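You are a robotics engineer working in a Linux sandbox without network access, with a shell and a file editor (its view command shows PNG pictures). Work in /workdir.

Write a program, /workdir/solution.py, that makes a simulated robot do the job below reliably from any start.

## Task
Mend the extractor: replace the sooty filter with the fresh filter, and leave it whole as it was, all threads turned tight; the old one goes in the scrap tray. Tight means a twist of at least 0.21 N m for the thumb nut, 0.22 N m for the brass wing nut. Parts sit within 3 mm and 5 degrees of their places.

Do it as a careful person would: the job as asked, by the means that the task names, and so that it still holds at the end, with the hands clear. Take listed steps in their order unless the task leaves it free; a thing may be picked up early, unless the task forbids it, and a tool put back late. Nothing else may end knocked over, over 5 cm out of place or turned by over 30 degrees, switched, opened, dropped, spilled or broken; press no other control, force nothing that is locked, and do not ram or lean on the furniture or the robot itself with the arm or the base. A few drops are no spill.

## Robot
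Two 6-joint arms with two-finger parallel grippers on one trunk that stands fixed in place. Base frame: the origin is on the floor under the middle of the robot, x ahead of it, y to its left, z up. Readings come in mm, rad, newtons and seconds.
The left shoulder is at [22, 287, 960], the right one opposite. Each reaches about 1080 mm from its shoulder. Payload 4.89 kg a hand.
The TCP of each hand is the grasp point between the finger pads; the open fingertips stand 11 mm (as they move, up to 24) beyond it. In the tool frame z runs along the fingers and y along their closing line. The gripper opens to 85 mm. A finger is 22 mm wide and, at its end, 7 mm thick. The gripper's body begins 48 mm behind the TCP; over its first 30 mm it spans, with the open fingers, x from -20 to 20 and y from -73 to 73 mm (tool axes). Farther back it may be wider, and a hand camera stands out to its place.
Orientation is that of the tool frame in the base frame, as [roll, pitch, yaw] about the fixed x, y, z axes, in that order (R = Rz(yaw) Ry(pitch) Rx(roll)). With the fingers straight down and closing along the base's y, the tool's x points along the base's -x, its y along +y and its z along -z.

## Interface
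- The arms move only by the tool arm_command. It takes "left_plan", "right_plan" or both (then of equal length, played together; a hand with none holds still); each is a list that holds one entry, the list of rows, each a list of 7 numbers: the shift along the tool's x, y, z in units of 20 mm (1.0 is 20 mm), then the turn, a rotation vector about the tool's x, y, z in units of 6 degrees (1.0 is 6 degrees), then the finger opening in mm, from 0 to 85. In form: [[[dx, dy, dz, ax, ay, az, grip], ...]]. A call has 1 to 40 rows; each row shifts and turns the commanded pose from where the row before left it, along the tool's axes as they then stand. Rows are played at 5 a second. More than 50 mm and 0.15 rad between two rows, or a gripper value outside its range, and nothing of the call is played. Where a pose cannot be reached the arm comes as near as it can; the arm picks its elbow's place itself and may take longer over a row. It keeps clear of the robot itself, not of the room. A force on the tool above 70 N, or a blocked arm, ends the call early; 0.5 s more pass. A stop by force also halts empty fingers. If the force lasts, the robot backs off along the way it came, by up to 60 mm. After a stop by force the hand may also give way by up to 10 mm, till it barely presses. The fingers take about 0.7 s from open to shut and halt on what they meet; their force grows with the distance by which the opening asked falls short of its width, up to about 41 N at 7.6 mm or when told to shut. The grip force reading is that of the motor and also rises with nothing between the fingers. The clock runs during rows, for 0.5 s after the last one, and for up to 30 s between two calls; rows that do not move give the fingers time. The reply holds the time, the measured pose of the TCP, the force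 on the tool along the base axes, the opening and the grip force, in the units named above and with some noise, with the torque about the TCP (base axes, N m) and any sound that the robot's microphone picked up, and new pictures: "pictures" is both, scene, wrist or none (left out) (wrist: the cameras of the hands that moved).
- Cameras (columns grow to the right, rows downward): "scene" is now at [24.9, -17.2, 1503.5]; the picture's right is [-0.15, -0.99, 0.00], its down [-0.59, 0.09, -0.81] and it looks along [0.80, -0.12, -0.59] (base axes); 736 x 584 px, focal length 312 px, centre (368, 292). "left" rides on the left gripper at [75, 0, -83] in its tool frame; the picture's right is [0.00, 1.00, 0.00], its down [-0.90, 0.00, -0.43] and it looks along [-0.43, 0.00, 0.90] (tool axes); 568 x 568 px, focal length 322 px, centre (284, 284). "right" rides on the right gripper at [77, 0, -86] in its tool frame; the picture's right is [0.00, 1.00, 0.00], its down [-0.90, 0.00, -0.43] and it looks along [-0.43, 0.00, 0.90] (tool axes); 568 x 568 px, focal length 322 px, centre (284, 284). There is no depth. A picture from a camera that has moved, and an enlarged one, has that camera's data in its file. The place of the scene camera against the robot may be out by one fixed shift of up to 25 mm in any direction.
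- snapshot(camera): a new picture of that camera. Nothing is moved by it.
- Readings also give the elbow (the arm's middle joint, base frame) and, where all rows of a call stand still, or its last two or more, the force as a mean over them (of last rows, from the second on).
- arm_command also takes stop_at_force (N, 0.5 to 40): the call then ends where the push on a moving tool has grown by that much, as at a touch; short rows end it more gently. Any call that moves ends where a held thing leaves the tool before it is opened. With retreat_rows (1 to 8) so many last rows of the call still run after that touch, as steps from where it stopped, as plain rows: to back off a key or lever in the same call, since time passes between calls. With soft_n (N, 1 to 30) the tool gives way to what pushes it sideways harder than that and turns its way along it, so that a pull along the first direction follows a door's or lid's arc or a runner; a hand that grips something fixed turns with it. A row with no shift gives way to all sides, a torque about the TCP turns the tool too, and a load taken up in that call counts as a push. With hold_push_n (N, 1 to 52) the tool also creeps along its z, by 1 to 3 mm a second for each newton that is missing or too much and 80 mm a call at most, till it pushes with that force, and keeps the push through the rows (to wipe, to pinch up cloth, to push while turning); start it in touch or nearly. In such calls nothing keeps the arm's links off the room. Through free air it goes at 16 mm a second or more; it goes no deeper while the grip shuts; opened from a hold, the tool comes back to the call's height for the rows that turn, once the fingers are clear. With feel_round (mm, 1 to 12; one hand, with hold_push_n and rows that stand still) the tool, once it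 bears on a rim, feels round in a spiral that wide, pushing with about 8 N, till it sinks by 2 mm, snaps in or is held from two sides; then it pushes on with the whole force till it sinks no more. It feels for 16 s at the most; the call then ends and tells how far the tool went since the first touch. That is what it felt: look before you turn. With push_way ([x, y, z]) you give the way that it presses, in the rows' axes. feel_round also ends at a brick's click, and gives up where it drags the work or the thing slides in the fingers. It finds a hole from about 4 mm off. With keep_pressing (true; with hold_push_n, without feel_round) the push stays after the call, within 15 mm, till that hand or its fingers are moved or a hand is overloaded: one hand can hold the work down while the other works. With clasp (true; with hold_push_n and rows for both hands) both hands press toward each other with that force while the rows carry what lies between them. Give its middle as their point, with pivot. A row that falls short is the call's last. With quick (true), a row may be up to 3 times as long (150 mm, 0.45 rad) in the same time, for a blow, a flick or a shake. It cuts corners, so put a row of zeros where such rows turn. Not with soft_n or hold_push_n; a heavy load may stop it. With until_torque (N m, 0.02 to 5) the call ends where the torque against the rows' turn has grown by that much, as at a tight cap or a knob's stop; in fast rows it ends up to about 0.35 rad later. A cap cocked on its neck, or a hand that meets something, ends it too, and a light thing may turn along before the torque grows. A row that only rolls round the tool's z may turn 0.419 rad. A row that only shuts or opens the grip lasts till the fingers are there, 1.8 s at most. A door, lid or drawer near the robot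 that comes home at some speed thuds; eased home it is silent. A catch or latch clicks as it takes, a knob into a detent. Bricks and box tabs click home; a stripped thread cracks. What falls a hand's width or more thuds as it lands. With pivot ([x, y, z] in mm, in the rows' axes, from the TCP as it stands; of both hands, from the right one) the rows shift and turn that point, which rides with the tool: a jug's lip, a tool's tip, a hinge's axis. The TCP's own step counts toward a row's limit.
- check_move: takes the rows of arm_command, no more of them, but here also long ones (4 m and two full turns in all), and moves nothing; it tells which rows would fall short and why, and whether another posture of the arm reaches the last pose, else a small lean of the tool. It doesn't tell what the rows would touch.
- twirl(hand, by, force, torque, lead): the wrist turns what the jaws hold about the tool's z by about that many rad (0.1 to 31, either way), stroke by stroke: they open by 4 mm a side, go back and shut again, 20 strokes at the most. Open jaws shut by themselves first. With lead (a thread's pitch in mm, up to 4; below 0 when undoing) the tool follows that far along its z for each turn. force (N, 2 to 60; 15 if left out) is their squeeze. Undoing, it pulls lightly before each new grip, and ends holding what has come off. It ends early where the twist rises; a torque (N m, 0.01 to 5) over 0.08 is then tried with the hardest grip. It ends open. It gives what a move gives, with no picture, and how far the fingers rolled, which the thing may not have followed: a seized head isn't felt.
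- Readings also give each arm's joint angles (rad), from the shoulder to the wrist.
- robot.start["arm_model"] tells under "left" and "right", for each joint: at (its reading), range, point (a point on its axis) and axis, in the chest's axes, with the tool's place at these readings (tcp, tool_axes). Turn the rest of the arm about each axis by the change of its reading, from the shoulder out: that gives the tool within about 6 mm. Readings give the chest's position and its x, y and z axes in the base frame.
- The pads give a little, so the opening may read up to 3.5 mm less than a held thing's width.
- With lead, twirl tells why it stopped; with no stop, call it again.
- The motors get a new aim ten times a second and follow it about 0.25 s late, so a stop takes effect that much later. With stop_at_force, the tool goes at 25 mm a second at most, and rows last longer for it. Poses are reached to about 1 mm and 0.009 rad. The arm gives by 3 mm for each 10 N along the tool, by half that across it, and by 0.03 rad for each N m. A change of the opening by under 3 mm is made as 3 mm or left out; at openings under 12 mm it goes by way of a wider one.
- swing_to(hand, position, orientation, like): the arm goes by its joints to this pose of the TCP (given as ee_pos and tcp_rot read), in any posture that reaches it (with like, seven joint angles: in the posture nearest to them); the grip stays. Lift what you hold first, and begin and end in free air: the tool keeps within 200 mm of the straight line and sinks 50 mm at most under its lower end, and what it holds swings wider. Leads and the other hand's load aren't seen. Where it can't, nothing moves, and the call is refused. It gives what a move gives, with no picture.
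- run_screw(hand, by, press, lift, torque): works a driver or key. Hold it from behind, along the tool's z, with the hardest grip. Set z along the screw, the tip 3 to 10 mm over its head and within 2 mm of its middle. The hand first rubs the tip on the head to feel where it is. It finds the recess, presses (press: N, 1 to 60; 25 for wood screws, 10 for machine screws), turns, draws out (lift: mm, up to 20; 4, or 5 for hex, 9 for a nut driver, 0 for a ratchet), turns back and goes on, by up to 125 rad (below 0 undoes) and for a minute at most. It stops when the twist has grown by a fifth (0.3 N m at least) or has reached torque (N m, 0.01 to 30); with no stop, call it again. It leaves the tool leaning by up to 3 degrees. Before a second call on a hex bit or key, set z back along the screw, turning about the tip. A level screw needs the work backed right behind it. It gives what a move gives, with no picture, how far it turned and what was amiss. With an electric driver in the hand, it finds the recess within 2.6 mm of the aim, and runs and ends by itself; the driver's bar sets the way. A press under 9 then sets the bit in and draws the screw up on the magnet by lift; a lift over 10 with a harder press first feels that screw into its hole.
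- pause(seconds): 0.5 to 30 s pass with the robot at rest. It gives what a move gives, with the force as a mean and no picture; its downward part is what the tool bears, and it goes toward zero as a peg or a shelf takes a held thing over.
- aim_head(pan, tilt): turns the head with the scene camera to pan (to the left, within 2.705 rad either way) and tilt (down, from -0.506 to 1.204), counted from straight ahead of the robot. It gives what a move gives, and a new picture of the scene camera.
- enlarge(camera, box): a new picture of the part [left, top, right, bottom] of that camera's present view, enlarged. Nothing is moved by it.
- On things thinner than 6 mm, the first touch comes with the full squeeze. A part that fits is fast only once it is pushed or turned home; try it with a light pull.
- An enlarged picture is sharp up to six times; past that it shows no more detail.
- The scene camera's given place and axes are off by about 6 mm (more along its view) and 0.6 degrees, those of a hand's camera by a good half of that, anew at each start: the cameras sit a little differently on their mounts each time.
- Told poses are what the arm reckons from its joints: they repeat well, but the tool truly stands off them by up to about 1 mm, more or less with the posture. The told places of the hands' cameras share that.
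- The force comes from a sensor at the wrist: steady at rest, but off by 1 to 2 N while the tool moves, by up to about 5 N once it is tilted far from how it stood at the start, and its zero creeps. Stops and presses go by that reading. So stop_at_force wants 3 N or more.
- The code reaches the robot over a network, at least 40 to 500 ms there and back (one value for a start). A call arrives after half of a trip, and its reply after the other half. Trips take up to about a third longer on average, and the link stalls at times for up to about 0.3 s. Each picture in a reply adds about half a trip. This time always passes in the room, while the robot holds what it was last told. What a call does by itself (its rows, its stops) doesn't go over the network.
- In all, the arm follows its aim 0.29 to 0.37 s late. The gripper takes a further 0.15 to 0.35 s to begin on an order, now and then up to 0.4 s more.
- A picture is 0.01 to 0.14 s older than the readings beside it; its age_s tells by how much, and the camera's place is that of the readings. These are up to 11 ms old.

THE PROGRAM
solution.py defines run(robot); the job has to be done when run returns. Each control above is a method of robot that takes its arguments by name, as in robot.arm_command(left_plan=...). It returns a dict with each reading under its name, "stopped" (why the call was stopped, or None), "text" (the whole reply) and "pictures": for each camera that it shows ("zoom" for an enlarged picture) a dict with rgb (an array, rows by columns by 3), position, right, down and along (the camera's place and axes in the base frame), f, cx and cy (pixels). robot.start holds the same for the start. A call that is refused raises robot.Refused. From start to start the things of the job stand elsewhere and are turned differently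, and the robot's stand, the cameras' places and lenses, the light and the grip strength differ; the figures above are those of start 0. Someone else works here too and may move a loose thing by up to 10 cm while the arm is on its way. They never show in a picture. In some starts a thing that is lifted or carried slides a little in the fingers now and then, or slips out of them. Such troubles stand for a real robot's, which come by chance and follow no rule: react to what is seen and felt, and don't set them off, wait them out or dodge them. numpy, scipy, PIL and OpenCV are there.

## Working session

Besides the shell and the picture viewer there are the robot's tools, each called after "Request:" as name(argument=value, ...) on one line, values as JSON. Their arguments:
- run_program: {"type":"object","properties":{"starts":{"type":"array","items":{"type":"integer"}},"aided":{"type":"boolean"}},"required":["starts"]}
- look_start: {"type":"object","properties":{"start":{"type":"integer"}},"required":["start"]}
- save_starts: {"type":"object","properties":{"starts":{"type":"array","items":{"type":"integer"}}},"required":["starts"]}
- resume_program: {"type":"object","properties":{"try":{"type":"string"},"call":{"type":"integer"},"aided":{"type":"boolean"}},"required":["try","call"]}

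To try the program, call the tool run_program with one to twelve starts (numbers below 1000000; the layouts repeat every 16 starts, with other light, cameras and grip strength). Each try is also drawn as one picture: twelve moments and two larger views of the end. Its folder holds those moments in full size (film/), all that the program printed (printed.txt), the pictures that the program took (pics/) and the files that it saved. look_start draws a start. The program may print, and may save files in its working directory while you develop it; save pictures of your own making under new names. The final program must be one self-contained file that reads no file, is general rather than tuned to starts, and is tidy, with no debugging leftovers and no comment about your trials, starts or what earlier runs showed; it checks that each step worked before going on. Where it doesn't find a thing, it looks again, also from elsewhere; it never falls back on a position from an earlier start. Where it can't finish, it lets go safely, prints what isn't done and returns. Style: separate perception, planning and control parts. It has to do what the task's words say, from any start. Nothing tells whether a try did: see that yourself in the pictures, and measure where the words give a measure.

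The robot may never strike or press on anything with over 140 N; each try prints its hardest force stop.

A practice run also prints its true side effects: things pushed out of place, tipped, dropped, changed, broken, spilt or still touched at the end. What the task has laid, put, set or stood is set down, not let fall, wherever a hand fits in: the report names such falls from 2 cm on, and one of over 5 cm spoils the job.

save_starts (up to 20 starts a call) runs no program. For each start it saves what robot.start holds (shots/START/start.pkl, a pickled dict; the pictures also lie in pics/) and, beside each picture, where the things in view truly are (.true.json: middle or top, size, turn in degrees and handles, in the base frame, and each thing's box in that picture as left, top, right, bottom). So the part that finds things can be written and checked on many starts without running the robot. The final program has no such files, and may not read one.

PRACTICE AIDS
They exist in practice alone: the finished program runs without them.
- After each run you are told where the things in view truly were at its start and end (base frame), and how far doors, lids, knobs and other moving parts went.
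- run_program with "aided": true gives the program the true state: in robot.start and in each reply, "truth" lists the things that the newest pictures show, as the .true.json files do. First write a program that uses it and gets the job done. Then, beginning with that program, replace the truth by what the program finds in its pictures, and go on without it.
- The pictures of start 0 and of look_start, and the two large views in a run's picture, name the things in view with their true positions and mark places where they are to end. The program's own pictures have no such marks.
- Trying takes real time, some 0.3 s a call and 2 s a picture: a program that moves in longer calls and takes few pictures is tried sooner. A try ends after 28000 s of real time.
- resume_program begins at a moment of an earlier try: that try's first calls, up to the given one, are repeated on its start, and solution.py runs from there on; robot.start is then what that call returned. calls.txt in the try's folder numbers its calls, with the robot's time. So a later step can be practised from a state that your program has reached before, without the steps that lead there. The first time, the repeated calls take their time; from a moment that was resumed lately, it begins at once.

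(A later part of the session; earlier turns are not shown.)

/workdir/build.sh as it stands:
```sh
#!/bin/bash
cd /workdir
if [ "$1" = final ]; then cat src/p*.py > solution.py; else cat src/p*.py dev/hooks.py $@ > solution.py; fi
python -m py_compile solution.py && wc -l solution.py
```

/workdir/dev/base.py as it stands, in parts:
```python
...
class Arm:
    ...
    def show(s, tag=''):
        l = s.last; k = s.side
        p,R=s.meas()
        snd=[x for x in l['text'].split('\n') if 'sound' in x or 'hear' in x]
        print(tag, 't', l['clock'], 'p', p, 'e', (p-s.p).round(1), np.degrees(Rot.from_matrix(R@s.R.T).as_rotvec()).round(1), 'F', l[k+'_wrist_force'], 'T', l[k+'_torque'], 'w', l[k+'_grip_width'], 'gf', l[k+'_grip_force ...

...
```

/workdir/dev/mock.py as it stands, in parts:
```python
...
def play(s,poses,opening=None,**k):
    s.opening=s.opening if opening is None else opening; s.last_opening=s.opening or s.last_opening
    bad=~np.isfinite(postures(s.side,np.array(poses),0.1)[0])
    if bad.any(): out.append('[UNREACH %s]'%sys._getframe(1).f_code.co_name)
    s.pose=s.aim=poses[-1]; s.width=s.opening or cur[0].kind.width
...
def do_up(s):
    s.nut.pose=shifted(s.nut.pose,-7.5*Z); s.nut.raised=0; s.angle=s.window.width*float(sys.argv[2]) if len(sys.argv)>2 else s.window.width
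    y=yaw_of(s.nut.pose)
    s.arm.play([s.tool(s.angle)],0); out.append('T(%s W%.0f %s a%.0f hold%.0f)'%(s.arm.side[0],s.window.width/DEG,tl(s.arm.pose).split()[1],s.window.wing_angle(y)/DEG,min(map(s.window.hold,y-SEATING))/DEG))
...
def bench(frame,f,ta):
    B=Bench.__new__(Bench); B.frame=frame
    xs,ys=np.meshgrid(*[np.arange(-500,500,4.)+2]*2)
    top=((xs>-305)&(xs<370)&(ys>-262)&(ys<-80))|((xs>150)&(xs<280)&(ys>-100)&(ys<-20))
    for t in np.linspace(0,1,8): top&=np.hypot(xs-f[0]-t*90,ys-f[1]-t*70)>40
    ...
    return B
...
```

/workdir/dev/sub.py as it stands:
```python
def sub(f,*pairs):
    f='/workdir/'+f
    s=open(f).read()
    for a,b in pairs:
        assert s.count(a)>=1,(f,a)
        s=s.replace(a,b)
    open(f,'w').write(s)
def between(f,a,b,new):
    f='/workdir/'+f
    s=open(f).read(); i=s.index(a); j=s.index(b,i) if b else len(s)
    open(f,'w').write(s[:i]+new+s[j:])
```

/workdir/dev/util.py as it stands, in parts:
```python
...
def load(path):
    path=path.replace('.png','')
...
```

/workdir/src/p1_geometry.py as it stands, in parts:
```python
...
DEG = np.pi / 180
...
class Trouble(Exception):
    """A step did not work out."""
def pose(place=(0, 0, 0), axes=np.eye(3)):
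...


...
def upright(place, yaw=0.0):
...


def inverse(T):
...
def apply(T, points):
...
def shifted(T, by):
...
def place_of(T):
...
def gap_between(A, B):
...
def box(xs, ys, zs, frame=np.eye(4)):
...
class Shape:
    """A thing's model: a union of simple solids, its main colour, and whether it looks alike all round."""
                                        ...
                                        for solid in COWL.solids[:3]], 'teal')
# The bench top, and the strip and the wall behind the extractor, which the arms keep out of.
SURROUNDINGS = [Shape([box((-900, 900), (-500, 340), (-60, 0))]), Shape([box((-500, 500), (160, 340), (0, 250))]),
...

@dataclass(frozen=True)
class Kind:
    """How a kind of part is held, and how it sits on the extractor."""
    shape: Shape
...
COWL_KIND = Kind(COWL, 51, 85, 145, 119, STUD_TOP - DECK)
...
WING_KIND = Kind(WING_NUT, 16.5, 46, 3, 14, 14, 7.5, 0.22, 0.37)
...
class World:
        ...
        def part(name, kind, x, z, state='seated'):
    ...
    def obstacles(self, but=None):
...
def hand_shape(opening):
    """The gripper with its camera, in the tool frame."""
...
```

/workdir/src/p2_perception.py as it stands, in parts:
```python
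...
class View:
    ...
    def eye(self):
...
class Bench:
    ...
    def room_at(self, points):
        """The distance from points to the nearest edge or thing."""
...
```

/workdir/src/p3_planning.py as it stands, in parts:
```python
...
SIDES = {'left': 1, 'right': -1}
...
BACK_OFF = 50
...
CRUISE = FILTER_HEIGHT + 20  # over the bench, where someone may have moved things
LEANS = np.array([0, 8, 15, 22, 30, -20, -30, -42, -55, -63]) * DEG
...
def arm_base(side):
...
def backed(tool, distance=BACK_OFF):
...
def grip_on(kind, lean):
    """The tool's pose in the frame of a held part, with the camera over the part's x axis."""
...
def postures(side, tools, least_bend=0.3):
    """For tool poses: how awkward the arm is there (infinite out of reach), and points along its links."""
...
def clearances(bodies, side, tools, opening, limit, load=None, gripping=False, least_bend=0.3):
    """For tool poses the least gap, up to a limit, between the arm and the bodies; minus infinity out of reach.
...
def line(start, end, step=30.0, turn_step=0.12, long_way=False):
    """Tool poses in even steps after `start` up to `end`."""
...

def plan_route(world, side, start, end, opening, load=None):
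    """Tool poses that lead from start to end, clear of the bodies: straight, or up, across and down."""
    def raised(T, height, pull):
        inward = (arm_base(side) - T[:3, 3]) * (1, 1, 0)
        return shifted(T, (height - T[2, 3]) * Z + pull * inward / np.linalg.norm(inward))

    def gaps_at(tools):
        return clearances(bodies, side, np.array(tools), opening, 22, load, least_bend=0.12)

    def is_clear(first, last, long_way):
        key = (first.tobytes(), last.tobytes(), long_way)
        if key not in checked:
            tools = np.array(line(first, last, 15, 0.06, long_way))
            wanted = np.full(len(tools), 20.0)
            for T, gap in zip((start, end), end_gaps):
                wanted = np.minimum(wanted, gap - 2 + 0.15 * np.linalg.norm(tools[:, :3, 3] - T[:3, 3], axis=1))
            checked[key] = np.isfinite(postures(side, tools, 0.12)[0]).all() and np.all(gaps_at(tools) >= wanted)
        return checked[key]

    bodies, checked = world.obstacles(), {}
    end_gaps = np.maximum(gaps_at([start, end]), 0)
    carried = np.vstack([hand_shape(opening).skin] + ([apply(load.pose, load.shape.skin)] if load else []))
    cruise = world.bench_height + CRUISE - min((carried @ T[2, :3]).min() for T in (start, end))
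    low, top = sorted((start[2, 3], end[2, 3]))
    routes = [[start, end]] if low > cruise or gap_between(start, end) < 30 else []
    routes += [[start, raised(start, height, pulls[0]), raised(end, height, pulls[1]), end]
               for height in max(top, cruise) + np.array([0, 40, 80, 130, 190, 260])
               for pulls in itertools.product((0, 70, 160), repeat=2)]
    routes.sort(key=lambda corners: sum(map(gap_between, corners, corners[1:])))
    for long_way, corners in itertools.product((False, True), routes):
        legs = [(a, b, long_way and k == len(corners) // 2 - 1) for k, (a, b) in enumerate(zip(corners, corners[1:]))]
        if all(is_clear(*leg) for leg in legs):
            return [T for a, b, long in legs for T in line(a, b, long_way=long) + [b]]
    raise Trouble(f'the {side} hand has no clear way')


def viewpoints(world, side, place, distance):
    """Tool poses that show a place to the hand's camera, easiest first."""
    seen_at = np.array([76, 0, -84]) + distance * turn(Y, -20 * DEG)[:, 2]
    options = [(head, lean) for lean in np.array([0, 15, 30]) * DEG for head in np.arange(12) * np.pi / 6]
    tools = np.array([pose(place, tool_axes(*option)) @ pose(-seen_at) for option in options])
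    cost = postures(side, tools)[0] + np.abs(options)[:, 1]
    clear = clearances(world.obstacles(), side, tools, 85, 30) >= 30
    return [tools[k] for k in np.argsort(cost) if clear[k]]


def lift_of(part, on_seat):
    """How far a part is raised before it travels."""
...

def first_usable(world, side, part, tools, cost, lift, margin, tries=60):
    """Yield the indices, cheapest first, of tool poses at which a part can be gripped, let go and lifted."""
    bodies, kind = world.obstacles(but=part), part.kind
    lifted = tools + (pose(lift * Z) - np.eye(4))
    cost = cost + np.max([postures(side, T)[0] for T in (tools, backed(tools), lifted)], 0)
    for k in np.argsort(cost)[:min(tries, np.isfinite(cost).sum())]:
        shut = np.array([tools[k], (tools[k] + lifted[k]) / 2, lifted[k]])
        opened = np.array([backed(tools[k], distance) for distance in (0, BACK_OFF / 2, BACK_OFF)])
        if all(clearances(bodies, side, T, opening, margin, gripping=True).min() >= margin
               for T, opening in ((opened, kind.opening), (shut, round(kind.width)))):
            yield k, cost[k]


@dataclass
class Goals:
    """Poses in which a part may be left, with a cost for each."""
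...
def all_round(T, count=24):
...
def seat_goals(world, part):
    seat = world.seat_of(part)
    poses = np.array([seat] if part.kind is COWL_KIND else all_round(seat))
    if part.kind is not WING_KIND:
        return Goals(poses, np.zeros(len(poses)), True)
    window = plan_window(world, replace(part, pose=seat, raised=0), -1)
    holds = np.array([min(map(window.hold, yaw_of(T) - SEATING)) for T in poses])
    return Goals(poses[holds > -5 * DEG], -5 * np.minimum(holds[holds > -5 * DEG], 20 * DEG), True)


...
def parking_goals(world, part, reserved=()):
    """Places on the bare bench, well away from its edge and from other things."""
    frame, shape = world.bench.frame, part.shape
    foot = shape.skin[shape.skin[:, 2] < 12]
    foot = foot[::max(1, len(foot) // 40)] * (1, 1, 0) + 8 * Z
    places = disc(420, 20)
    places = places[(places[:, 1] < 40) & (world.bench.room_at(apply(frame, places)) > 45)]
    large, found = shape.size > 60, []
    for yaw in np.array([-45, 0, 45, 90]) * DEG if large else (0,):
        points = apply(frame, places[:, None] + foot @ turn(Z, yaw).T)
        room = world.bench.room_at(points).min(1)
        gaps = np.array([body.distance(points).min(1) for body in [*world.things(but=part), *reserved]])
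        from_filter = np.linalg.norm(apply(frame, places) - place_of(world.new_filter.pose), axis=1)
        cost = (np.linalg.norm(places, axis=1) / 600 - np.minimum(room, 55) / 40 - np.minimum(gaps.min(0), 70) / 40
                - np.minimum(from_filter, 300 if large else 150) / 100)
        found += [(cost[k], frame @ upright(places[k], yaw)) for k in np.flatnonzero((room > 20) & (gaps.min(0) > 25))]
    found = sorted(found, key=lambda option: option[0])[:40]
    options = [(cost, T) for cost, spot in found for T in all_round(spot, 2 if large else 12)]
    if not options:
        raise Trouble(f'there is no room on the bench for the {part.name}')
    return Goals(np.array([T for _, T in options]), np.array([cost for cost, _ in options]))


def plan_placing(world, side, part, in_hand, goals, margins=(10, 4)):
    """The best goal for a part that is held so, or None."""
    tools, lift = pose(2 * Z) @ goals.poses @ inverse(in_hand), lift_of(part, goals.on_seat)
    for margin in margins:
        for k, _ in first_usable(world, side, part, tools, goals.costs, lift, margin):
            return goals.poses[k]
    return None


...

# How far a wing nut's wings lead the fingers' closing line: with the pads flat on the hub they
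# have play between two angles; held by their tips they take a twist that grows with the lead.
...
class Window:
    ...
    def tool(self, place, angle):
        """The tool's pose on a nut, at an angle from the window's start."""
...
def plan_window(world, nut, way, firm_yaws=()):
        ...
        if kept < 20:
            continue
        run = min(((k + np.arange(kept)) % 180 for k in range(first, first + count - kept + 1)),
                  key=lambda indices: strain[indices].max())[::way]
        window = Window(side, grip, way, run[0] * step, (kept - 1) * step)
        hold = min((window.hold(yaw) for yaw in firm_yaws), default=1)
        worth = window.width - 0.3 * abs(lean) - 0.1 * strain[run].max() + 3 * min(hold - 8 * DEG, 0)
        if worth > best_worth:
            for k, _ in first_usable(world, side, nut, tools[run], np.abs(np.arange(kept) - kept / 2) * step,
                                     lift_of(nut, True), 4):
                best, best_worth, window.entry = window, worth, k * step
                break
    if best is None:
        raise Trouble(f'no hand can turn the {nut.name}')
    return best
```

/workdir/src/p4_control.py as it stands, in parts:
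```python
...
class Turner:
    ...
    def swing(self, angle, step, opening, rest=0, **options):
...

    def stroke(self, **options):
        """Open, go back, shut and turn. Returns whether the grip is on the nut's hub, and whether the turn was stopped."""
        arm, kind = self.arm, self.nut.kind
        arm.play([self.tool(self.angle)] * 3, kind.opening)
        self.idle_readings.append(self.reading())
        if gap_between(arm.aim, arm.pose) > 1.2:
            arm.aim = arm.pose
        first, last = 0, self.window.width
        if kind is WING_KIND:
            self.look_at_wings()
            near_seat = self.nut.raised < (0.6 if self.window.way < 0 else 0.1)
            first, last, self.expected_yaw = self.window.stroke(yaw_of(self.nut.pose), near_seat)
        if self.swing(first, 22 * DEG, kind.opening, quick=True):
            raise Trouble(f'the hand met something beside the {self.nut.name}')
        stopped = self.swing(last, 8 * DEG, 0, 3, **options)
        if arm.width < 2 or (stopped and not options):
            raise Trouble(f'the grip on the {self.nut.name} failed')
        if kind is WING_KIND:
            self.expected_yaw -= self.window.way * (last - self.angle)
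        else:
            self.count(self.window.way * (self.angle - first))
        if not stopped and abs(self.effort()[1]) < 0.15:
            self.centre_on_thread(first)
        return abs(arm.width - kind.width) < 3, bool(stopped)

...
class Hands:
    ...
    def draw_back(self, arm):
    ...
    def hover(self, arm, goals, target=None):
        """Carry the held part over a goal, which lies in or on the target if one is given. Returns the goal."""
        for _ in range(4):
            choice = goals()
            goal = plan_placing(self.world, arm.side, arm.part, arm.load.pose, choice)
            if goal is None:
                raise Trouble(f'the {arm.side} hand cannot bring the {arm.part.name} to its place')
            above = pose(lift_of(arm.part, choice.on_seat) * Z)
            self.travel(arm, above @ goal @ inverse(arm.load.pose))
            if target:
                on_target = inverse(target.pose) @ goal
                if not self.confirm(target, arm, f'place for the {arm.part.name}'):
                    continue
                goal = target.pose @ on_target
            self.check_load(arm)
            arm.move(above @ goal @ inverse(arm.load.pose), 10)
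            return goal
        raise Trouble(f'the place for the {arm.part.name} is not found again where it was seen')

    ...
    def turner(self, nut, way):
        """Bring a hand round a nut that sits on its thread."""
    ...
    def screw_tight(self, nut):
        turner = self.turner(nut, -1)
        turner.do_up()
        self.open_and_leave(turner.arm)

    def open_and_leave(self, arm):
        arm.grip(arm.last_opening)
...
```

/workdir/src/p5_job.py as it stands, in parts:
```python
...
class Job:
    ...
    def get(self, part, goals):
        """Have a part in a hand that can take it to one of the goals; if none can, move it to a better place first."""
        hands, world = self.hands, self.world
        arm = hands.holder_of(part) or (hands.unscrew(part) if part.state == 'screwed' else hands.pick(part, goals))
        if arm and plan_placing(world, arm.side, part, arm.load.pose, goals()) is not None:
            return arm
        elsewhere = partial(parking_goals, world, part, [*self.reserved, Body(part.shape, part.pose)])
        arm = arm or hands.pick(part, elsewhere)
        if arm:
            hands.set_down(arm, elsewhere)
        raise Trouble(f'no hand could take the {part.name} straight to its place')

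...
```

```bash
cd /workdir/dev; python - <<'E'
from sub import *
between('src/p3_planning.py',"def plan_route(","def viewpoints(",'''def plan_route(world, side, start, end, opening, load=None):
    """Tool poses that lead from start to end, clear of all things: straight, or up, across and down."""
    def over(T, height):
        ways = [way * (1, 1, 0) for way in (arm_base(side) - place_of(T), place_of(T) - place_of(world.housing.pose))]
        inward, outward = (way / max(np.linalg.norm(way), 1) for way in ways)
        return [shifted(T, (height - T[2, 3]) * Z + pull) for pull in (0, 70 * inward, 160 * inward, 40 * outward)]

    def gaps_at(tools):
        return clearances(bodies, side, np.array(tools), opening, 22, load, least_bend=0.12)

    def is_clear(first, last, long_way, margin):
        key = (first.tobytes(), last.tobytes(), long_way)
        if key not in checked:
            tools = np.array(line(first, last, 15, 0.06, long_way))
            checked[key] = tools, gaps_at(tools) if np.isfinite(postures(side, tools, 0.12)[0]).all() else -np.inf
        tools, gaps = checked[key]
        eased = [gap - 2 + (margin - 6) / 100 * np.linalg.norm(tools[:, :3, 3] - T[:3, 3], axis=1)
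                 for T, gap in zip((start, end), end_gaps)]
        return np.all(gaps >= np.minimum(margin, np.minimum(*eased)))

    bodies, checked = world.obstacles(), {}
    end_gaps = np.maximum(gaps_at([start, end]), 0)
    carried = np.vstack([hand_shape(opening).skin] + ([apply(load.pose, load.shape.skin)] if load else []))
    cruise = world.bench_height + CRUISE - min((carried @ T[2, :3]).min() for T in (start, end))
    low, top = sorted((start[2, 3], end[2, 3]))
    routes = [[start, end]] if low > cruise or gap_between(start, end) < 30 else []
    routes += [[start, *corners, end] for height in max(top, cruise) + np.array([0, 40, 80, 130, 190, 260])
               for corners in itertools.product(over(start, height), over(end, height))]
    routes.sort(key=lambda corners: sum(map(gap_between, corners, corners[1:])))
    for margin, long_way, corners in itertools.product((20, 8), (False, True), routes):
        legs = [(a, b, long_way and k == len(corners) // 2 - 1) for k, (a, b) in enumerate(zip(corners, corners[1:]))]
        if all(is_clear(*leg, margin) for leg in legs):
            return [T for a, b, long in legs for T in line(a, b, long_way=long) + [b]]
    raise Trouble(f'the {side} hand has no clear way')


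''')
between('src/p3_planning.py',"def first_usable(","@dataclass\nclass Goals",'''def best_tool(world, side, part, tools, costs, lift, further_cost=lambda tool: 0, bound=np.inf):
    """The cost and index of the best tool pose at which a part can be gripped, let go and lifted."""
    bodies, kind, best = world.obstacles(but=part), part.kind, (bound, None)
    lifted = tools + (pose(lift * Z) - np.eye(4))
    costs = costs + np.max([postures(side, T)[0] for T in (tools, backed(tools), lifted)], 0)
    for k in np.argsort(costs)[:150]:
        if costs[k] >= best[0] - 0.2:
            break
        gap = np.inf
        for poses, opening in (([backed(tools[k], distance) for distance in (0, BACK_OFF / 2, BACK_OFF)], kind.opening),
                               ([tools[k], (tools[k] + lifted[k]) / 2, lifted[k]], round(kind.width))):
            if gap >= 4:
                gap = min(gap, 12, *clearances(bodies, side, np.array(poses), opening, 12, gripping=True))
        if gap >= 4:
            best = min(best, (costs[k] + (12 - gap) / 16 + further_cost(tools[k]), k), key=lambda option: option[0])
    return best


''')
between('src/p3_planning.py',"def plan_placing(","# How far a wing",'''def plan_placing(world, side, part, in_hand, goals):
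    """The cost of the best goal for a part that is held so, and that goal or None."""
    tools = pose(2 * Z) @ goals.poses @ inverse(in_hand)
    cost, k = best_tool(world, side, part, tools, goals.costs - goals.costs.min(), lift_of(part, goals.on_seat))
    return cost, None if k is None else goals.poses[k]


def plan_grasp(world, part, goals):
    """The side and the tool pose with which a part is best taken to one of the goals, or None."""
    def cost_of_placing(side, tool):
        if clearances([part], side, tool[None], part.kind.opening, 4, gripping=True)[0] < 4:
            return np.inf
        return plan_placing(world, side, part, inverse(tool) @ part.pose, goals)[0]

    turns = np.array([-12, 0, 12, 168, 180, 192] if part.kind is WING_KIND else range(0, 360, 15)) * DEG
    options = np.array([(angle, lean) for lean in LEANS for angle in turns])
    tools = np.array([part.pose @ upright((0, 0, 0), angle) @ grip_on(part.kind, lean) for angle, lean in options])
    best, bound = None, np.inf
    for side in SIDES:
        bound, k = best_tool(world, side, part, tools, 1.5 * np.abs(options[:, 1]), lift_of(part, part.state == 'seated'),
                             partial(cost_of_placing, side), bound)
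        best = best if k is None else (side, tools[k])
    return best


''')
sub('src/p3_planning.py',("""            for k, _ in first_usable(world, side, nut, tools[run], np.abs(np.arange(kept) - kept / 2) * step,
                                     lift_of(nut, True), 4):
                best, best_worth, window.entry = window, worth, k * step
                break
""","""            _, k = best_tool(world, side, nut, tools[run], np.abs(np.arange(kept) - kept / 2) * step, lift_of(nut, True))
            if k is not None:
                best, best_worth, window.entry = window, worth, k * step
"""),
("""    poses = np.array([seat] if part.kind is COWL_KIND else all_round(seat))
    if part.kind is not WING_KIND:
        return Goals(poses, np.zeros(len(poses)), True)
""","""    poses = np.array(all_round(seat, {COWL_KIND: 1, WING_KIND: 72}.get(part.kind, 24)))
    if part.kind is not WING_KIND:
        return Goals(poses, np.zeros(len(poses)), True)
"""),
("places = places[(places[:, 1] < 40) & (world.bench.room_at(apply(frame, places)) > 45)]","places = places[(places[:, 1] < 40) & (world.bench.room_at(apply(frame, places)) > 30)]"),
("(room > 20) & (gaps.min(0) > 25)","(room > 10) & (gaps.min(0) > 12)"))
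sub('src/p4_control.py',("goal = plan_placing(self.world","_, goal = plan_placing(self.world"),
("""        turner = self.turner(nut, -1)
        turner.do_up()
        self.open_and_leave(turner.arm)
""","""        turner = self.turner(nut, -1)
        turner.do_up()
        turner.open_and_swing(turner.window.entry)
        self.draw_back(turner.arm)
"""),
("""    def stroke(self, **options):
""","""    def open_and_swing(self, angle):
        if self.arm.opening == 0:
            self.arm.play([self.tool(self.angle)] * 3, self.nut.kind.opening)
        if self.swing(angle, 22 * DEG, self.nut.kind.opening, quick=True):
            raise Trouble(f'the hand met something beside the {self.nut.name}')

    def stroke(self, **options):
"""),
("""        if self.swing(first, 22 * DEG, kind.opening, quick=True):
            raise Trouble(f'the hand met something beside the {self.nut.name}')
        stopped""","""        self.open_and_swing(first)
        stopped"""))
sub('src/p5_job.py',("goals()) is not None:","goals())[1] is not None:"))
E
(OMP_NUM_THREADS=1 timeout 550 python mock.py "[0,7,14,9,5,10,12,8]" > /tmp/a.txt 2>&1 &); OMP_NUM_THREADS=1 timeout 550 python mock.py "[3,13,1,11,2,4,15,6]" > /tmp/b.txt 2>&1; sleep 20; cat /tmp/a.txt /tmp/b.txt | sed 's/l-0/l0/g'
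```

```text
0 (698, -38) |p:rig U(r W104 l15) r h215 l15 [-120 -160] |p:lef U(l W114 l15) l h155 l15 [-220 -160] |p:cow r h150 l22 [ 280 -160] |p:thu U(r W180 l0) r h185 l0 [ 160 -200] |p:lid r h195 l0 [-180 -200] |s:soo l h165 l15 [-215    0] |f:fre r h195 l0  |f:lid r h195 l0  |f:thu r h195 l0  |t:thu T(r W180 l0 a-10 hold37) |f:cow r h210 l15  |f:lef l h158 l15  |t:lef T(l W114 l15 a112 hold29) |f:rig r h328 l15  |t:rig T(r W104 l15 a112 hold19) 22s
7 (769, 104) |p:rig U(r W60 l-63) r h95 l-63 [ 220 -200] |p:lef U(l W114 l15) l h155 l15 [   0 -200] |p:cow l h165 l22 [-180 -180] |p:thu U(l W180 l0) l h155 l0 [ -20 -140] |p:lid r h180 l22 [ 300 -140] |s:soo l h180 l15 [-215    0] |f:fre l h165 l8  |f:lid r h210 l22  |f:thu l h165 l8  |t:thu T(l W180 l0 a1 hold26) |f:cow l h165 l22  |f:lef l h168 l15  |t:lef T(l W114 l15 a102 hold39) |f:rig r h103 l-42  |t:rig T(r W60 l-63 a85 hold2) 14s
14 (733, 68) |p:rig U(r W68 l-63) r h305 l-63 [-200 -160] |p:lef U(l W114 l15) l h155 l15 [ 180 -200] |p:cow l h165 l22 [ -20 -180] |p:thu U(l W180 l0) l h155 l0 [ 140 -140] |p:lid r h180 l15 [ 280 -160] |s:soo l h180 l8 [-215    0] |f:fre r h210 l30  |f:lid r h210 l15  |f:thu r h210 l15  |t:thu T(l W180 l0 a162 hold45) |f:cow l h150 l22  |f:lef l h168 l22  |t:lef T(l W114 l15 a102 hold39) |f:rig r h113 l-30  |t:rig T(r W68 l-63 a83 hold12) 38s
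9 (627, 33) |p:rig U(r W110 l15) r h185 l15 [ 140 -160] |p:lef U(l W114 l15) l h155 l15 [-240 -140] |p:cow l h150 l8 [ -60 -180] |p:thu U(r W180 l0) r h185 l0 [ 240 -160] |p:lid r h210 l0 [  80 -160] |s:soo l h165 l0 [-215    0] |f:fre r h210 l0  |f:lid r h210 l0  |f:thu r h210 l0  |t:thu T(r W180 l0 a163 hold44) |f:cow l h150 l8  |f:lef l h158 l15  |t:lef T(l W114 l15 a112 hold29) |f:rig r h333 l15  |t:rig T(r W110 l15 a113 hold24) 17s
5 (698, -38) |p:rig U(r W104 l15) r h215 l15 [-200 -160] |p:lef U(l W114 l15) l h155 l15 [  80 -220] |p:cow r h150 l22 [ 260 -160] |p:thu U(r W180 l0) r h185 l0 [ 140 -160] |p:lid l h150 l8 [-140 -140] |s:soo r h210 l8 [-182    0] |f:fre r h195 l0  |f:lid r h195 l0  |f:thu r h195 l0  |t:thu T(r W180 l0 a-10 hold37) |f:cow r h210 l15  |f:lef l h158 l15  |t:lef T(l W114 l15 a112 hold29) |f:rig r h328 l15  |t:rig T(r W104 l15 a112 hold19) 21s
10 (663, -2) |p:rig U(r W106 l15) r h215 l15 [-160 -160] |p:lef U(l W114 l15) l h155 l15 [ 100 -200] |p:cow r h165 l15 [ 260 -160] |p:thu U(r W180 l0) r h215 l0 [-240 -180] |p:lid l h150 l0 [ -80 -200] |s:soo l h165 l8 [-215    0] |f:fre r h210 l0  |f:lid l h150 l0  |f:thu l h150 l0  |t:thu T(r W180 l0 a159 hold48) |f:cow r h225 l15  |f:lef l h158 l15  |t:lef T(l W114 l15 a112 hold29) |f:rig r h328 l15  |t:rig T(r W106 l15 a114 hold19) 25s
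12 (698, -38) |p:rig U(r W104 l15) r h185 l15 [ 140 -160] |p:lef U(l W114 l15) l h155 l15 [-240 -140] |p:cow r h195 l22 [ -60 -180] |p:thu U(r W180 l0) r h185 l0 [ 240 -160] |p:lid r h195 l0 [  80 -160] |s:soo l h165 l15 [-215    0] |f:fre r h195 l8  |f:lid r h195 l0  |f:thu r h195 l0  |t:thu T(r W180 l0 a-10 hold37) |f:cow r h195 l15  |f:lef l h158 l15  |t:lef T(l W114 l15 a112 hold29) |f:rig r h328 l15  |t:rig T(r W104 l15 a112 hold19) 19s
8 (698, -38) |p:rig U(r W104 l15) r h185 l15 [  40 -140] |p:lef U(l W114 l15) l h125 l15 [  20 -200] |p:cow r h195 l22 [-160 -180] |p:thu U(r W180 l0) r h185 l0 [200 -60] |p:lid r h165 l0 [ 320 -200] |s:soo l h165 l15 [-215    0] |f:fre r h195 l0  |f:lid r h195 l0  |f:thu r h195 l0  |t:thu T(r W180 l0 a-10 hold37) |f:cow r h210 l15  |f:lef l h165 l15  |t:lef T(l W114 l15 a117 hold24) |f:rig r h252 l30  |t:rig T(r W104 l15 a32 hold22) 21s
3 (769, 33) |p:rig U(r W62 l-63) r h125 l-63 [  60 -200] |p:lef U(l W114 l15) l h155 l15 [  20 -140] |p:cow l h165 l30 [-160 -180] |p:thu U(l W180 l8) l h155 l8 [ -20 -200] |p:lid r h180 l15 [ 280 -180] |s:soo l h165 l15 [-215    0] |f:fre r h210 l22  |f:lid r h210 l15  |f:thu r h210 l15  |t:thu T(l W180 l8 a156 hold51) |f:cow l h150 l30  |f:lef l h163 l15  |t:lef T(l W114 l15 a107 hold34) |f:rig r h108 l-30  |t:rig T(r W62 l-63 a82 hold7) 27s
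13 (627, -38) |p:rig U(r W114 l-30) r h185 l-30 [ 100 -200] |p:lef U(l W114 l15) l h155 l15 [  60 -140] |p:cow r h210 l8 [-120 -180] |p:thu U(l W180 l0) l h125 l0 [  40 -200] |p:lid r h180 l0 [ 280 -180] |s:soo r h225 l0 [-215    0] |f:fre r h210 l0  |f:lid r h210 l0  |f:thu l h150 l0  |t:thu T(l W180 l0 a2 hold25) |f:cow r h210 l8  |f:lef l h153 l15  |t:lef T(l W114 l15 a117 hold24) |f:rig r h188 l-20  |t:rig T(r W114 l-30 a82 hold59) 31s
1 (698, 33) |p:rig U(r W92 l15) r h185 l15 [ 220 -180] |p:lef U(l W114 l15) l h155 l15 [ -40 -140] |p:cow l h165 l22 [-200 -180] |p:thu U(l W180 l0) l h155 l0 [ -40 -200] |p:lid r h180 l8 [ 320 -200] |s:soo l h165 l8 [-215    0] |f:fre l h165 l8  |f:lid r h210 l8  |f:thu l h165 l0  |t:thu T(l W180 l0 a160 hold47) |f:cow l h150 l15  |f:lef l h163 l15  |t:lef T(l W114 l15 a107 hold34) |f:rig r h323 l15  |t:rig T(r W92 l15 a105 hold14) 23s
11 (769, 33) |p:rig U(r W62 l-63) r h125 l-63 [ 100 -200] |p:lef U(l W114 l15) l h155 l15 [  60 -140] |p:cow l h165 l30 [-120 -180] |p:thu U(l W180 l8) l h155 l8 [  20 -200] |p:lid r h180 l15 [ 280 -180] |s:soo l h165 l15 [-215    0] |f:fre r h210 l22  |f:lid r h210 l15  |f:thu r h210 l15  |t:thu T(l W180 l8 a156 hold51) |f:cow l h150 l30  |f:lef l h163 l15  |t:lef T(l W114 l15 a107 hold34) |f:rig r h108 l-30  |t:rig T(r W62 l-63 a82 hold7) 20s
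2 (627, 33) |p:rig U(r W110 l15) r h185 l15 [ 280 -140] |p:lef U(l W114 l15) l h155 l15 [ 200 -220] |p:cow l h150 l8 [-180 -180] |p:thu U(r W180 l0) r h185 l0 [200 -60] |p:lid l h150 l0 [ -20 -140] |s:soo l h165 l0 [-215    0] |f:fre l h150 l0  |f:lid l h150 l0  |f:thu r h210 l0  |t:thu T(r W180 l0 a-2 hold29) |f:cow l h150 l8  |f:lef l h158 l15  |t:lef T(l W114 l15 a112 hold29) |f:rig r h333 l15  |t:rig T(r W110 l15 a113 hold24) 15s
4 (769, 33) |p:rig U(r W58 l-55) r h95 l-55 [ 240 -200] |p:lef U(l W114 l15) l h155 l15 [ -40 -140] |p:cow l h165 l30 [-200 -180] |p:thu U(l W180 l8) l h155 l8 [ -40 -200] |p:lid r h180 l15 [220 -60] |s:soo l h165 l15 [-215    0] |f:fre l h165 l15  |f:lid r h210 l15  |f:thu l h165 l8  |t:thu T(l W180 l8 a156 hold51) |f:cow l h150 l30  |f:lef l h163 l15  |t:lef T(l W114 l15 a107 hold34) |f:rig r h108 l-30  |t:rig T(r W62 l-63 a82 hold7) 20s
15 (698, 33) |p:rig U(r W92 l15) r h215 l15 [-140 -160] |p:lef U(l W114 l15) l h155 l15 [-240 -160] |p:cow r h165 l22 [ 260 -160] |p:thu U(l W180 l0) l h155 l0 [-200 -200] |p:lid l h150 l8 [ 140 -200] |s:soo l h165 l8 [-215    0] |f:fre l h165 l8  |f:lid l h165 l8  |f:thu l h165 l0  |t:thu T(l W180 l0 a160 hold47) |f:cow r h210 l22  |f:lef l h163 l15  |t:lef T(l W114 l15 a107 hold34) |f:rig r h323 l15  |t:rig T(r W92 l15 a105 hold14) 20s
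6 (698, -38) |p:rig U(r W104 l15) r h185 l15 [ 220 -180] |p:lef U(l W114 l15) l h155 l15 [ -40 -140] |p:cow r h195 l22 [-200 -180] |p:thu U(r W180 l0) r h185 l0 [ 300 -180] |p:lid r h195 l0 [240 -60] |s:soo l h165 l15 [-215    0] |f:fre r h195 l0  |f:lid r h195 l0  |f:thu r h195 l0  |t:thu T(r W180 l0 a-10 hold37) |f:cow r h210 l15  |f:lef l h158 l15  |t:lef T(l W114 l15 a112 hold29) |f:rig r h328 l15  |t:rig T(r W104 l15 a112 hold19) 22s
```

```bash
cd /workdir/dev; python - <<'E'
from sub import *
between('src/p1_geometry.py',"# The bench top, and the strip","\n\n@dataclass(frozen","""# The bench top, and the zones behind and beside the extractor that the arms keep out of.
SURROUNDINGS = [Shape([box(*extent)]) for extent in (
    ((-900, 900), (-500, 340), (-60, 0)), ((-900, 900), (340, 400), (-60, 900)),
    ((-500, 500), (160, 340), (0, 250)), ((285, 900), (-65, 340), (0, 110)))]
""")
sub('src/p3_planning.py',("(places[:, 1] < 40)","(places[:, 1] < -70)"))
E
cd ..; ./build.sh
```

```text
1691 solution.py
```

Request:
run_program(starts=[7,3,0,13], aided=true)

```text
start 7: the program ran to its end; ended at 993 s after 467 calls; force stops 0; side effects: fume nut on the floor; picture: runs/030_start7/film.png
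truly, at the start (base frame, mm): fresh filter middle [742.0, -46.0, 942.0], turned -119.0 degrees; intake cowl middle [769.0, 104.0, 1062.0], turned -45.0 degrees; brass wing nut middle [710.0, 162.0, 990.0], turned -45.0 degrees; brass wing nut middle [827.0, 45.0, 990.0], turned -45.0 degrees; fume scrap top [617.0, 256.0, 904.0], turned -45.0 degrees
truly, at the end (base frame, mm): fresh filter middle [765.0, 98.0, 1018.0], turned -138.0 degrees; filter lid middle [766.0, 98.0, 1069.0], turned -63.0 degrees; intake cowl middle [485.0, 105.0, 986.0], turned -45.0 degrees; brass wing nut middle [624.0, -36.0, 910.0], turned -15.0 degrees; brass wing nut middle [838.0, -166.0, 910.0], turned 75.0 degrees; sooty filter middle [615.0, 256.0, 946.0], turned -31.0 degrees; fume scrap top [617.0, 256.0, 904.0], turned -45.0 degrees
truly, parts that move: left workbench drawer slides from 0 (shut) to 415 (open) mm: 0 at the start, 0 to 0 on the way, 0 at the end
Trying again: the thumb nut did not stay where it was put.
Trying again: no hand could take the thumb nut straight to its place.
Trying again: no hand could take the thumb nut straight to its place.
Trying again: no hand could take the thumb nut straight to its place.
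Trying again: no hand could take the thumb nut straight to its place.
Stopped: no hand could take the thumb nut straight to its place. Not done: fit the thumb nut, tighten the thumb nut, fit the cowl, fit the left wing nut, tighten the left wing nut, fit the right wing nut, tighten the right wing nut.
END real 597 pics 124

start 3: the program ran to its end; ended at 746 s after 396 calls; force stops 0; side effects: none; picture: runs/030_start3/film.png
truly, at the start (base frame, mm): fresh filter middle [813.0, -158.0, 942.0], turned -70.0 degrees; intake cowl middle [769.0, 33.0, 1062.0], turned -45.0 degrees; brass wing nut middle [710.0, 92.0, 990.0], turned -45.0 degrees; brass wing nut middle [827.0, -26.0, 990.0], turned -45.0 degrees; fume scrap top [617.0, 185.0, 904.0], turned -45.0 degrees; scrap tray middle [617.0, 185.0, 915.0], turned -45.0 degrees
truly, at the end (base frame, mm): fresh filter middle [813.0, -158.0, 942.0], turned -70.0 degrees; intake cowl middle [765.0, 25.0, 1062.0], turned -50.0 degrees; brass wing nut middle [683.0, -78.0, 910.0], turned -14.0 degrees; brass wing nut middle [670.0, -148.0, 910.0], turned -44.0 degrees; fume scrap top [617.0, 185.0, 904.0], turned -45.0 degrees
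truly, parts that move: left workbench drawer slides from 0 (shut) to 415 (open) mm: 0 at the start, 0 to 0 on the way, 0 at the end
Trying again: the housing is nowhere to be seen.
Trying again: the housing is nowhere to be seen.
Trying again: the housing is nowhere to be seen.
Trying again: the housing is nowhere to be seen.
Trying again: the housing is nowhere to be seen.
Stopped: the housing is nowhere to be seen. Not done: park the cowl, park the thumb nut, park the lid, scrap the sooty filter, fit the fresh filter, fit the lid, fit the thumb nut, tighten the thumb nut, fit the cowl, fit the left wing nut, tighten the left wing nut, fit the right wing nut, tighten the right wing nut.
END real 443 pics 139

start 0: the program ran to its end; ended at 1615 s after 690 calls; force stops 0; side effects: none; picture: runs/030_start0/film.png
truly, at the start (base frame, mm): fresh filter middle [609.0, -179.0, 942.0], turned 86.0 degrees; intake cowl middle [698.0, -38.0, 1062.0], turned -45.0 degrees; brass wing nut middle [639.0, 21.0, 990.0], turned -45.0 degrees; brass wing nut middle [757.0, -96.0, 990.0], turned -45.0 degrees; fume scrap top [546.0, 114.0, 904.0], turned -45.0 degrees; scrap tray middle [546.0, 114.0, 915.0], turned -45.0 degrees; leaflet middle [764.0, 240.0, 1020.0], turned -47.0 degrees
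truly, at the end (base frame, mm): fresh filter middle [697.0, -39.0, 1018.0], turned 85.0 degrees; intake cowl middle [698.0, -39.0, 1062.0], turned -45.0 degrees; brass wing nut middle [639.0, 21.0, 990.0], turned -33.0 degrees; brass wing nut middle [757.0, -96.0, 990.0], turned 139.0 degrees; sooty filter middle [545.0, 114.0, 946.0], turned -30.0 degrees; fume scrap top [546.0, 114.0, 904.0], turned -45.0 degrees
truly, parts that move: left workbench drawer slides from 0 (shut) to 415 (open) mm: 0 at the start, 0 to 0 on the way, 0 at the end
The thumb nut is tight: it bore 0.32 N m.
The left wing nut is tight: it bore 0.37 N m.
The right wing nut is tight: it bore 0.41 N m.
The filter is replaced and the extractor is closed.
END real 944 pics 159

start 13: the program ran to its end; ended at 1659 s after 646 calls; force stops 0; side effects: none; picture: runs/030_start13/film.png
truly, at the start (base frame, mm): fresh filter middle [698.0, -219.0, 942.0], turned -15.0 degrees; intake cowl middle [627.0, -38.0, 1062.0], turned -45.0 degrees; brass wing nut middle [569.0, 21.0, 990.0], turned -45.0 degrees; brass wing nut middle [686.0, -96.0, 990.0], turned -45.0 degrees; fume scrap top [475.0, 114.0, 904.0], turned -45.0 degrees; scrap tray middle [475.0, 114.0, 915.0], turned -45.0 degrees
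truly, at the end (base frame, mm): fresh filter middle [627.0, -39.0, 1018.0], turned 13.0 degrees; intake cowl middle [626.0, -39.0, 1062.0], turned -46.0 degrees; brass wing nut middle [569.0, 20.0, 990.0], turned -46.0 degrees; brass wing nut middle [684.0, -99.0, 990.0], turned -6.0 degrees; sooty filter middle [476.0, 116.0, 946.0], turned -32.0 degrees; fume scrap top [475.0, 114.0, 904.0], turned -45.0 degrees
The thumb nut is tight: it bore 0.28 N m.
The left wing nut is tight: it bore 0.37 N m.
The right wing nut is tight: it bore 0.46 N m.
The filter is replaced and the extractor is closed.
END real 933 pics 150
```

```bash
cd /workdir; cat > dev/show.sh <<'E'
#!/bin/bash
# show.sh run from to [width]
awk -v a=$2 -v b=$3 '$1>=a && $1<=b' /workdir/runs/$1/log.txt | sed 's/ truetilt 0//; s/look_at<//; s/brass //; s/ t0 / /; s/look_at_load<//; s/  */ /g; s/\[ /[/g; s/ yaw -\?0$//' | cut -c1-${4:-170}
E
chmod +x dev/show.sh; dev/show.sh 030_start3 30 330 | head -60
```

```text
 35.2 #14 travel right [350. -450. 1260.] h180 l-0 off 1.4
 35.2 #17 hunt<survey scrap tray p11 sup 0.80 [632. 192.3 885.4] y-45 no truth
 35.2 #19 hunt<survey filter p13 sup 0.80 [820. -156.8 893.2] y-45 ERR [7. 1.2 -6.3]
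 35.2 #19 === park right wing nut real 41
 48.2 #20 travel right [818.4 -85.4 1026.8] h82 l-63 off 1.4
 48.2 #21 confirm wing nut p14 sup 0.75 [826.6 -24.8 979.4] y-45 ERR [-0.4 1.2 -0.1]
 52.6 #24 approach wing nut p15 sup 0.80 [826.1 -24.9 979.3] y-45 ERR [-0.9 1.1 -0.2]
 52.6 #24 window right start 50 W 62 [824. -43.3 1003.2] h81 l-63
 59.0 #28 stroke h0.0 a28 w36.0 F [3.5 -2.8 0.6] tw 0.03 piv [826.7 -25.1] st 0 p16 sup 0.80 y-45 z979.4 ERR [-0.9 1. -0.1]
 66.4 #32 stroke h0.1 a62 w15.6 F [1.3 -6.3 3. ] tw -0.02 piv [827.2 -25.5] st 0 p17 sup 0.79 y-17 z979.5 ERR [-0.9 0.9 -1. ]
 74.1 #36 stroke h0.5 a62 w16.0 F [-3. -3.5 1.8] tw 0.02 piv [826.9 -25.7] st 0 p18 sup 0.70 y-87 z979.8 ERR [-1.2 0.2 -0.7] yaw -1
 80.1 #40 stroke h0.6 a62 w16.0 F [-3. -1.7 1.8] tw -0.03 piv [826.5 -25.9] st 0 p19 sup 0.51 y125 z980.0 ERR [-1.5 0.6 -0.5] yaw -6
 87.9 #44 stroke h0.6 a62 w36.0 F [-4.5 -3.3 1.1] tw -0.00 piv [826.3 -26.3] st 1 p20 sup 0.54 y128 z979.5 ERR [-0.6 0.4 -1. ] yaw -4
 96.4 #48 stroke h0.8 a62 w16.0 F [-3.9 -3.7 2.1] tw 0.09 piv [826.1 -26.7] st 0 p21 sup 0.78 y-167 z979.9 ERR [-1. -0.1 -0.6] yaw -1
 103.7 #52 stroke h1.1 a62 w16.0 F [-4.3 -2.4 3.6] tw 0.05 piv [825.7 -27. ] st 0 p22 sup 0.79 y-88 z980.7 ERR [-1.5 -0. -0.8] yaw -1
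 111.8 #56 stroke h1.2 a62 w36.0 F [-5.8 -3.4 1.6] tw 0.05 piv [825.2 -27.5] st 0 p23 sup 0.74 y-48 z980.7 ERR [-0.7 0.4 -0.8]
 119.6 #60 stroke h1.5 a62 w16.0 F [-5.6 -3.2 1.5] tw 0.05 piv [824.8 -28. ] st 0 p24 sup 0.77 y14 z980.6 ERR [-0.9 0.1 -0.9]
 127.3 #64 stroke h1.7 a62 w16.0 F [-2.8 -2.9 2.7] tw 0.05 piv [824.6 -28.2] st 0 p25 sup 0.80 y92 z981.3 ERR [-1.5 0.5 -0.2]
 135.3 #68 stroke h1.9 a62 w36.0 F [-5.2 -3.3 1. ] tw -0.01 piv [824.3 -28.7] st 0 p26 sup 0.63 y133 z981.3 ERR [-0.6 0.2 -0.2] yaw 1
 143.8 #72 stroke h2.1 a62 w16.0 F [-3. -3. 1.9] tw 0.15 piv [824.1 -29. ] st 0 p27 sup 0.77 y-166 z981.2 ERR [-0.8 1.1 -1.3]
 151.7 #76 stroke h2.4 a62 w16.0 F [-3.1 -2.3 0.8] tw 0.02 piv [823.9 -29.3] st 0 p28 sup 0.80 y-88 z981.8 ERR [-1. 0.5 -0.7]
 159.7 #80 stroke h2.5 a62 w36.0 F [-5. -3.2 1.4] tw 0.06 piv [823.5 -29.7] st 0 p29 sup 0.56 y-46 z981.6 ERR [-1.1 0.5 -0.9] yaw 2
 167.4 #84 stroke h2.7 a62 w16.0 F [-2.9 -4.8 1.7] tw 0.10 piv [823.5 -30.2] st 0 p30 sup 0.76 y14 z981.8 ERR [-1.5 0.2 -0.7]
 174.5 #88 stroke h3.0 a62 w16.0 F [-4.4 -2.3 1.3] tw 0.08 piv [823.1 -30.5] st 0 p31 sup 0.79 y93 z982.6 ERR [-0.8 0.6 0.1]
 182.4 #92 stroke h3.1 a62 w36.0 F [-4.1 -3. 4. ] tw 0.11 piv [822.8 -30.9] st 0 p32 sup 0.32 y139 z982.8 ERR [0.4 1.2 -0.7] yaw 7
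 191.2 #96 stroke h3.3 a62 w16.0 F [-3.7 -4.2 3.7] tw 0.11 piv [822.6 -31.3] st 0 p33 sup 0.29 y42 z982.7 ERR [7.9 9.8 -0.8] yaw 28
 198.8 #100 stroke h3.6 a62 w16.0 F [-1. -2.6 1.2] tw 0.19 piv [822.6 -31.3] st 0 p34 sup 0.34 y-89 z982.1 ERR [-1.7 5.5 -1.4] yaw -2
 206.7 #104 stroke h3.7 a62 w36.0 F [-4.4 -2.2 1.6] tw 0.07 piv [822.3 -31.7] st 0 p35 sup 0.27 y-150 z983.0 ERR [8.3 4.7 -0.5] yaw 77
 214.4 #108 stroke h4.0 a62 w16.0 F [-3.9 -5. 3.3] tw 0.13 piv [822.2 -32.2] st 0 p36 sup 0.29 y-138 z983.0 ERR [8.2 9.9 -0.5] yaw 28
 222.6 #112 stroke h4.2 a62 w16.0 F [-0.8 -2.4 1.5] tw -0.01 piv [822.2 -32.3] st 0 p37 sup 0.26 y-76 z983.3 ERR [1.4 3. -1.2] yaw 11
 230.6 #116 stroke h4.4 a62 w36.0 F [-4.3 -1.7 3.4] tw 0.08 piv [821.8 -32.7] st 0 p38 sup 0.29 y29 z983.3 ERR [7.7 4.5 -1.2] yaw 76
 238.5 #120 stroke h4.6 a62 w16.0 F [-4.6 -3.5 1.4] tw 0.04 piv [821.5 -33.1] st 0 p39 sup 0.30 y43 z983.9 ERR [8.4 10. -0.6] yaw 28
 246.0 #124 stroke h4.8 a62 w16.0 F [-2.8 -2.5 1.6] tw 0.07 piv [821.3 -33.3] st 0 p40 sup 0.24 y-106 z984.4 ERR [3.9 13.5 -0.1] yaw -19
 254.3 #128 stroke h5.0 a62 w36.0 F [-3. -3.4 1.4] tw 0.05 piv [821.2 -33.7] st 0 p41 sup 0.27 y-30 z984.5 ERR [2.5 4.6 -0. ] yaw 17
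 262.4 #132 stroke h5.2 a62 w16.0 F [-3.8 -3.7 1.5] tw 0.10 piv [821. -34.2] st 0 p42 sup 0.29 y-93 z984.3 ERR [7.6 10.3 -1.2] yaw 72
 269.9 #136 stroke h5.5 a62 w16.0 F [-2.4 -2.4 1.9] tw 0.03 piv [820.8 -34.3] st 0 p43 sup 0.24 y75 z984.3 ERR [6.1 10.6 -1.2] yaw -18
 277.9 #140 stroke h5.6 a62 w36.0 F [-5.1 -2.2 2.9] tw 0.12 piv [820.4 -34.7] st 0 p44 sup 0.27 y45 z984.6 ERR [6.8 5.3 -0.9] yaw -88
 286.2 #144 stroke h5.8 a62 w16.0 F [-3.5 -3.2 1.6] tw 0.05 piv [820.2 -35.1] st 0 p45 sup 0.28 y43 z985.3 ERR [8.1 10.2 -0.2] yaw 28
 293.7 #148 stroke h6.1 a62 w16.0 F [-4.5 -1.4 1.5] tw 0.09 piv [819.8 -35.4] st 0 p46 sup 0.24 y-106 z985.3 ERR [4.9 10.7 -1.2] yaw -19
 301.6 #152 stroke h6.2 a62 w36.0 F [-2.7 -3.2 1.5] tw 0.02 piv [819.7 -35.7] st 0 p47 sup 0.29 y-136 z984.9 ERR [7.3 5.2 -1.6] yaw -89
 309.9 #156 stroke h6.5 a62 w16.0 F [-4.3 -3.2 1.7] tw 0.09 piv [819.4 -36.1] st 0 p48 sup 0.28 y-137 z985.8 ERR [8.2 10.4 -0.7] yaw 29
 317.9 #160 stroke h6.7 a62 w16.0 F [-4.6 -1.4 1.7] tw 0.06 piv [818.9 -36.4] st 0 p49 sup 0.24 y75 z986.0 ERR [5.3 10.5 -0.5] yaw -19
 325.8 #164 stroke h6.9 a62 w36.0 F [-3.4 -1.6 3.9] tw 0.07 piv [818.7 -36.7] st 0 p50 sup 0.26 y45 z985.8 ERR [6. 7.4 -0.7] yaw -88
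```

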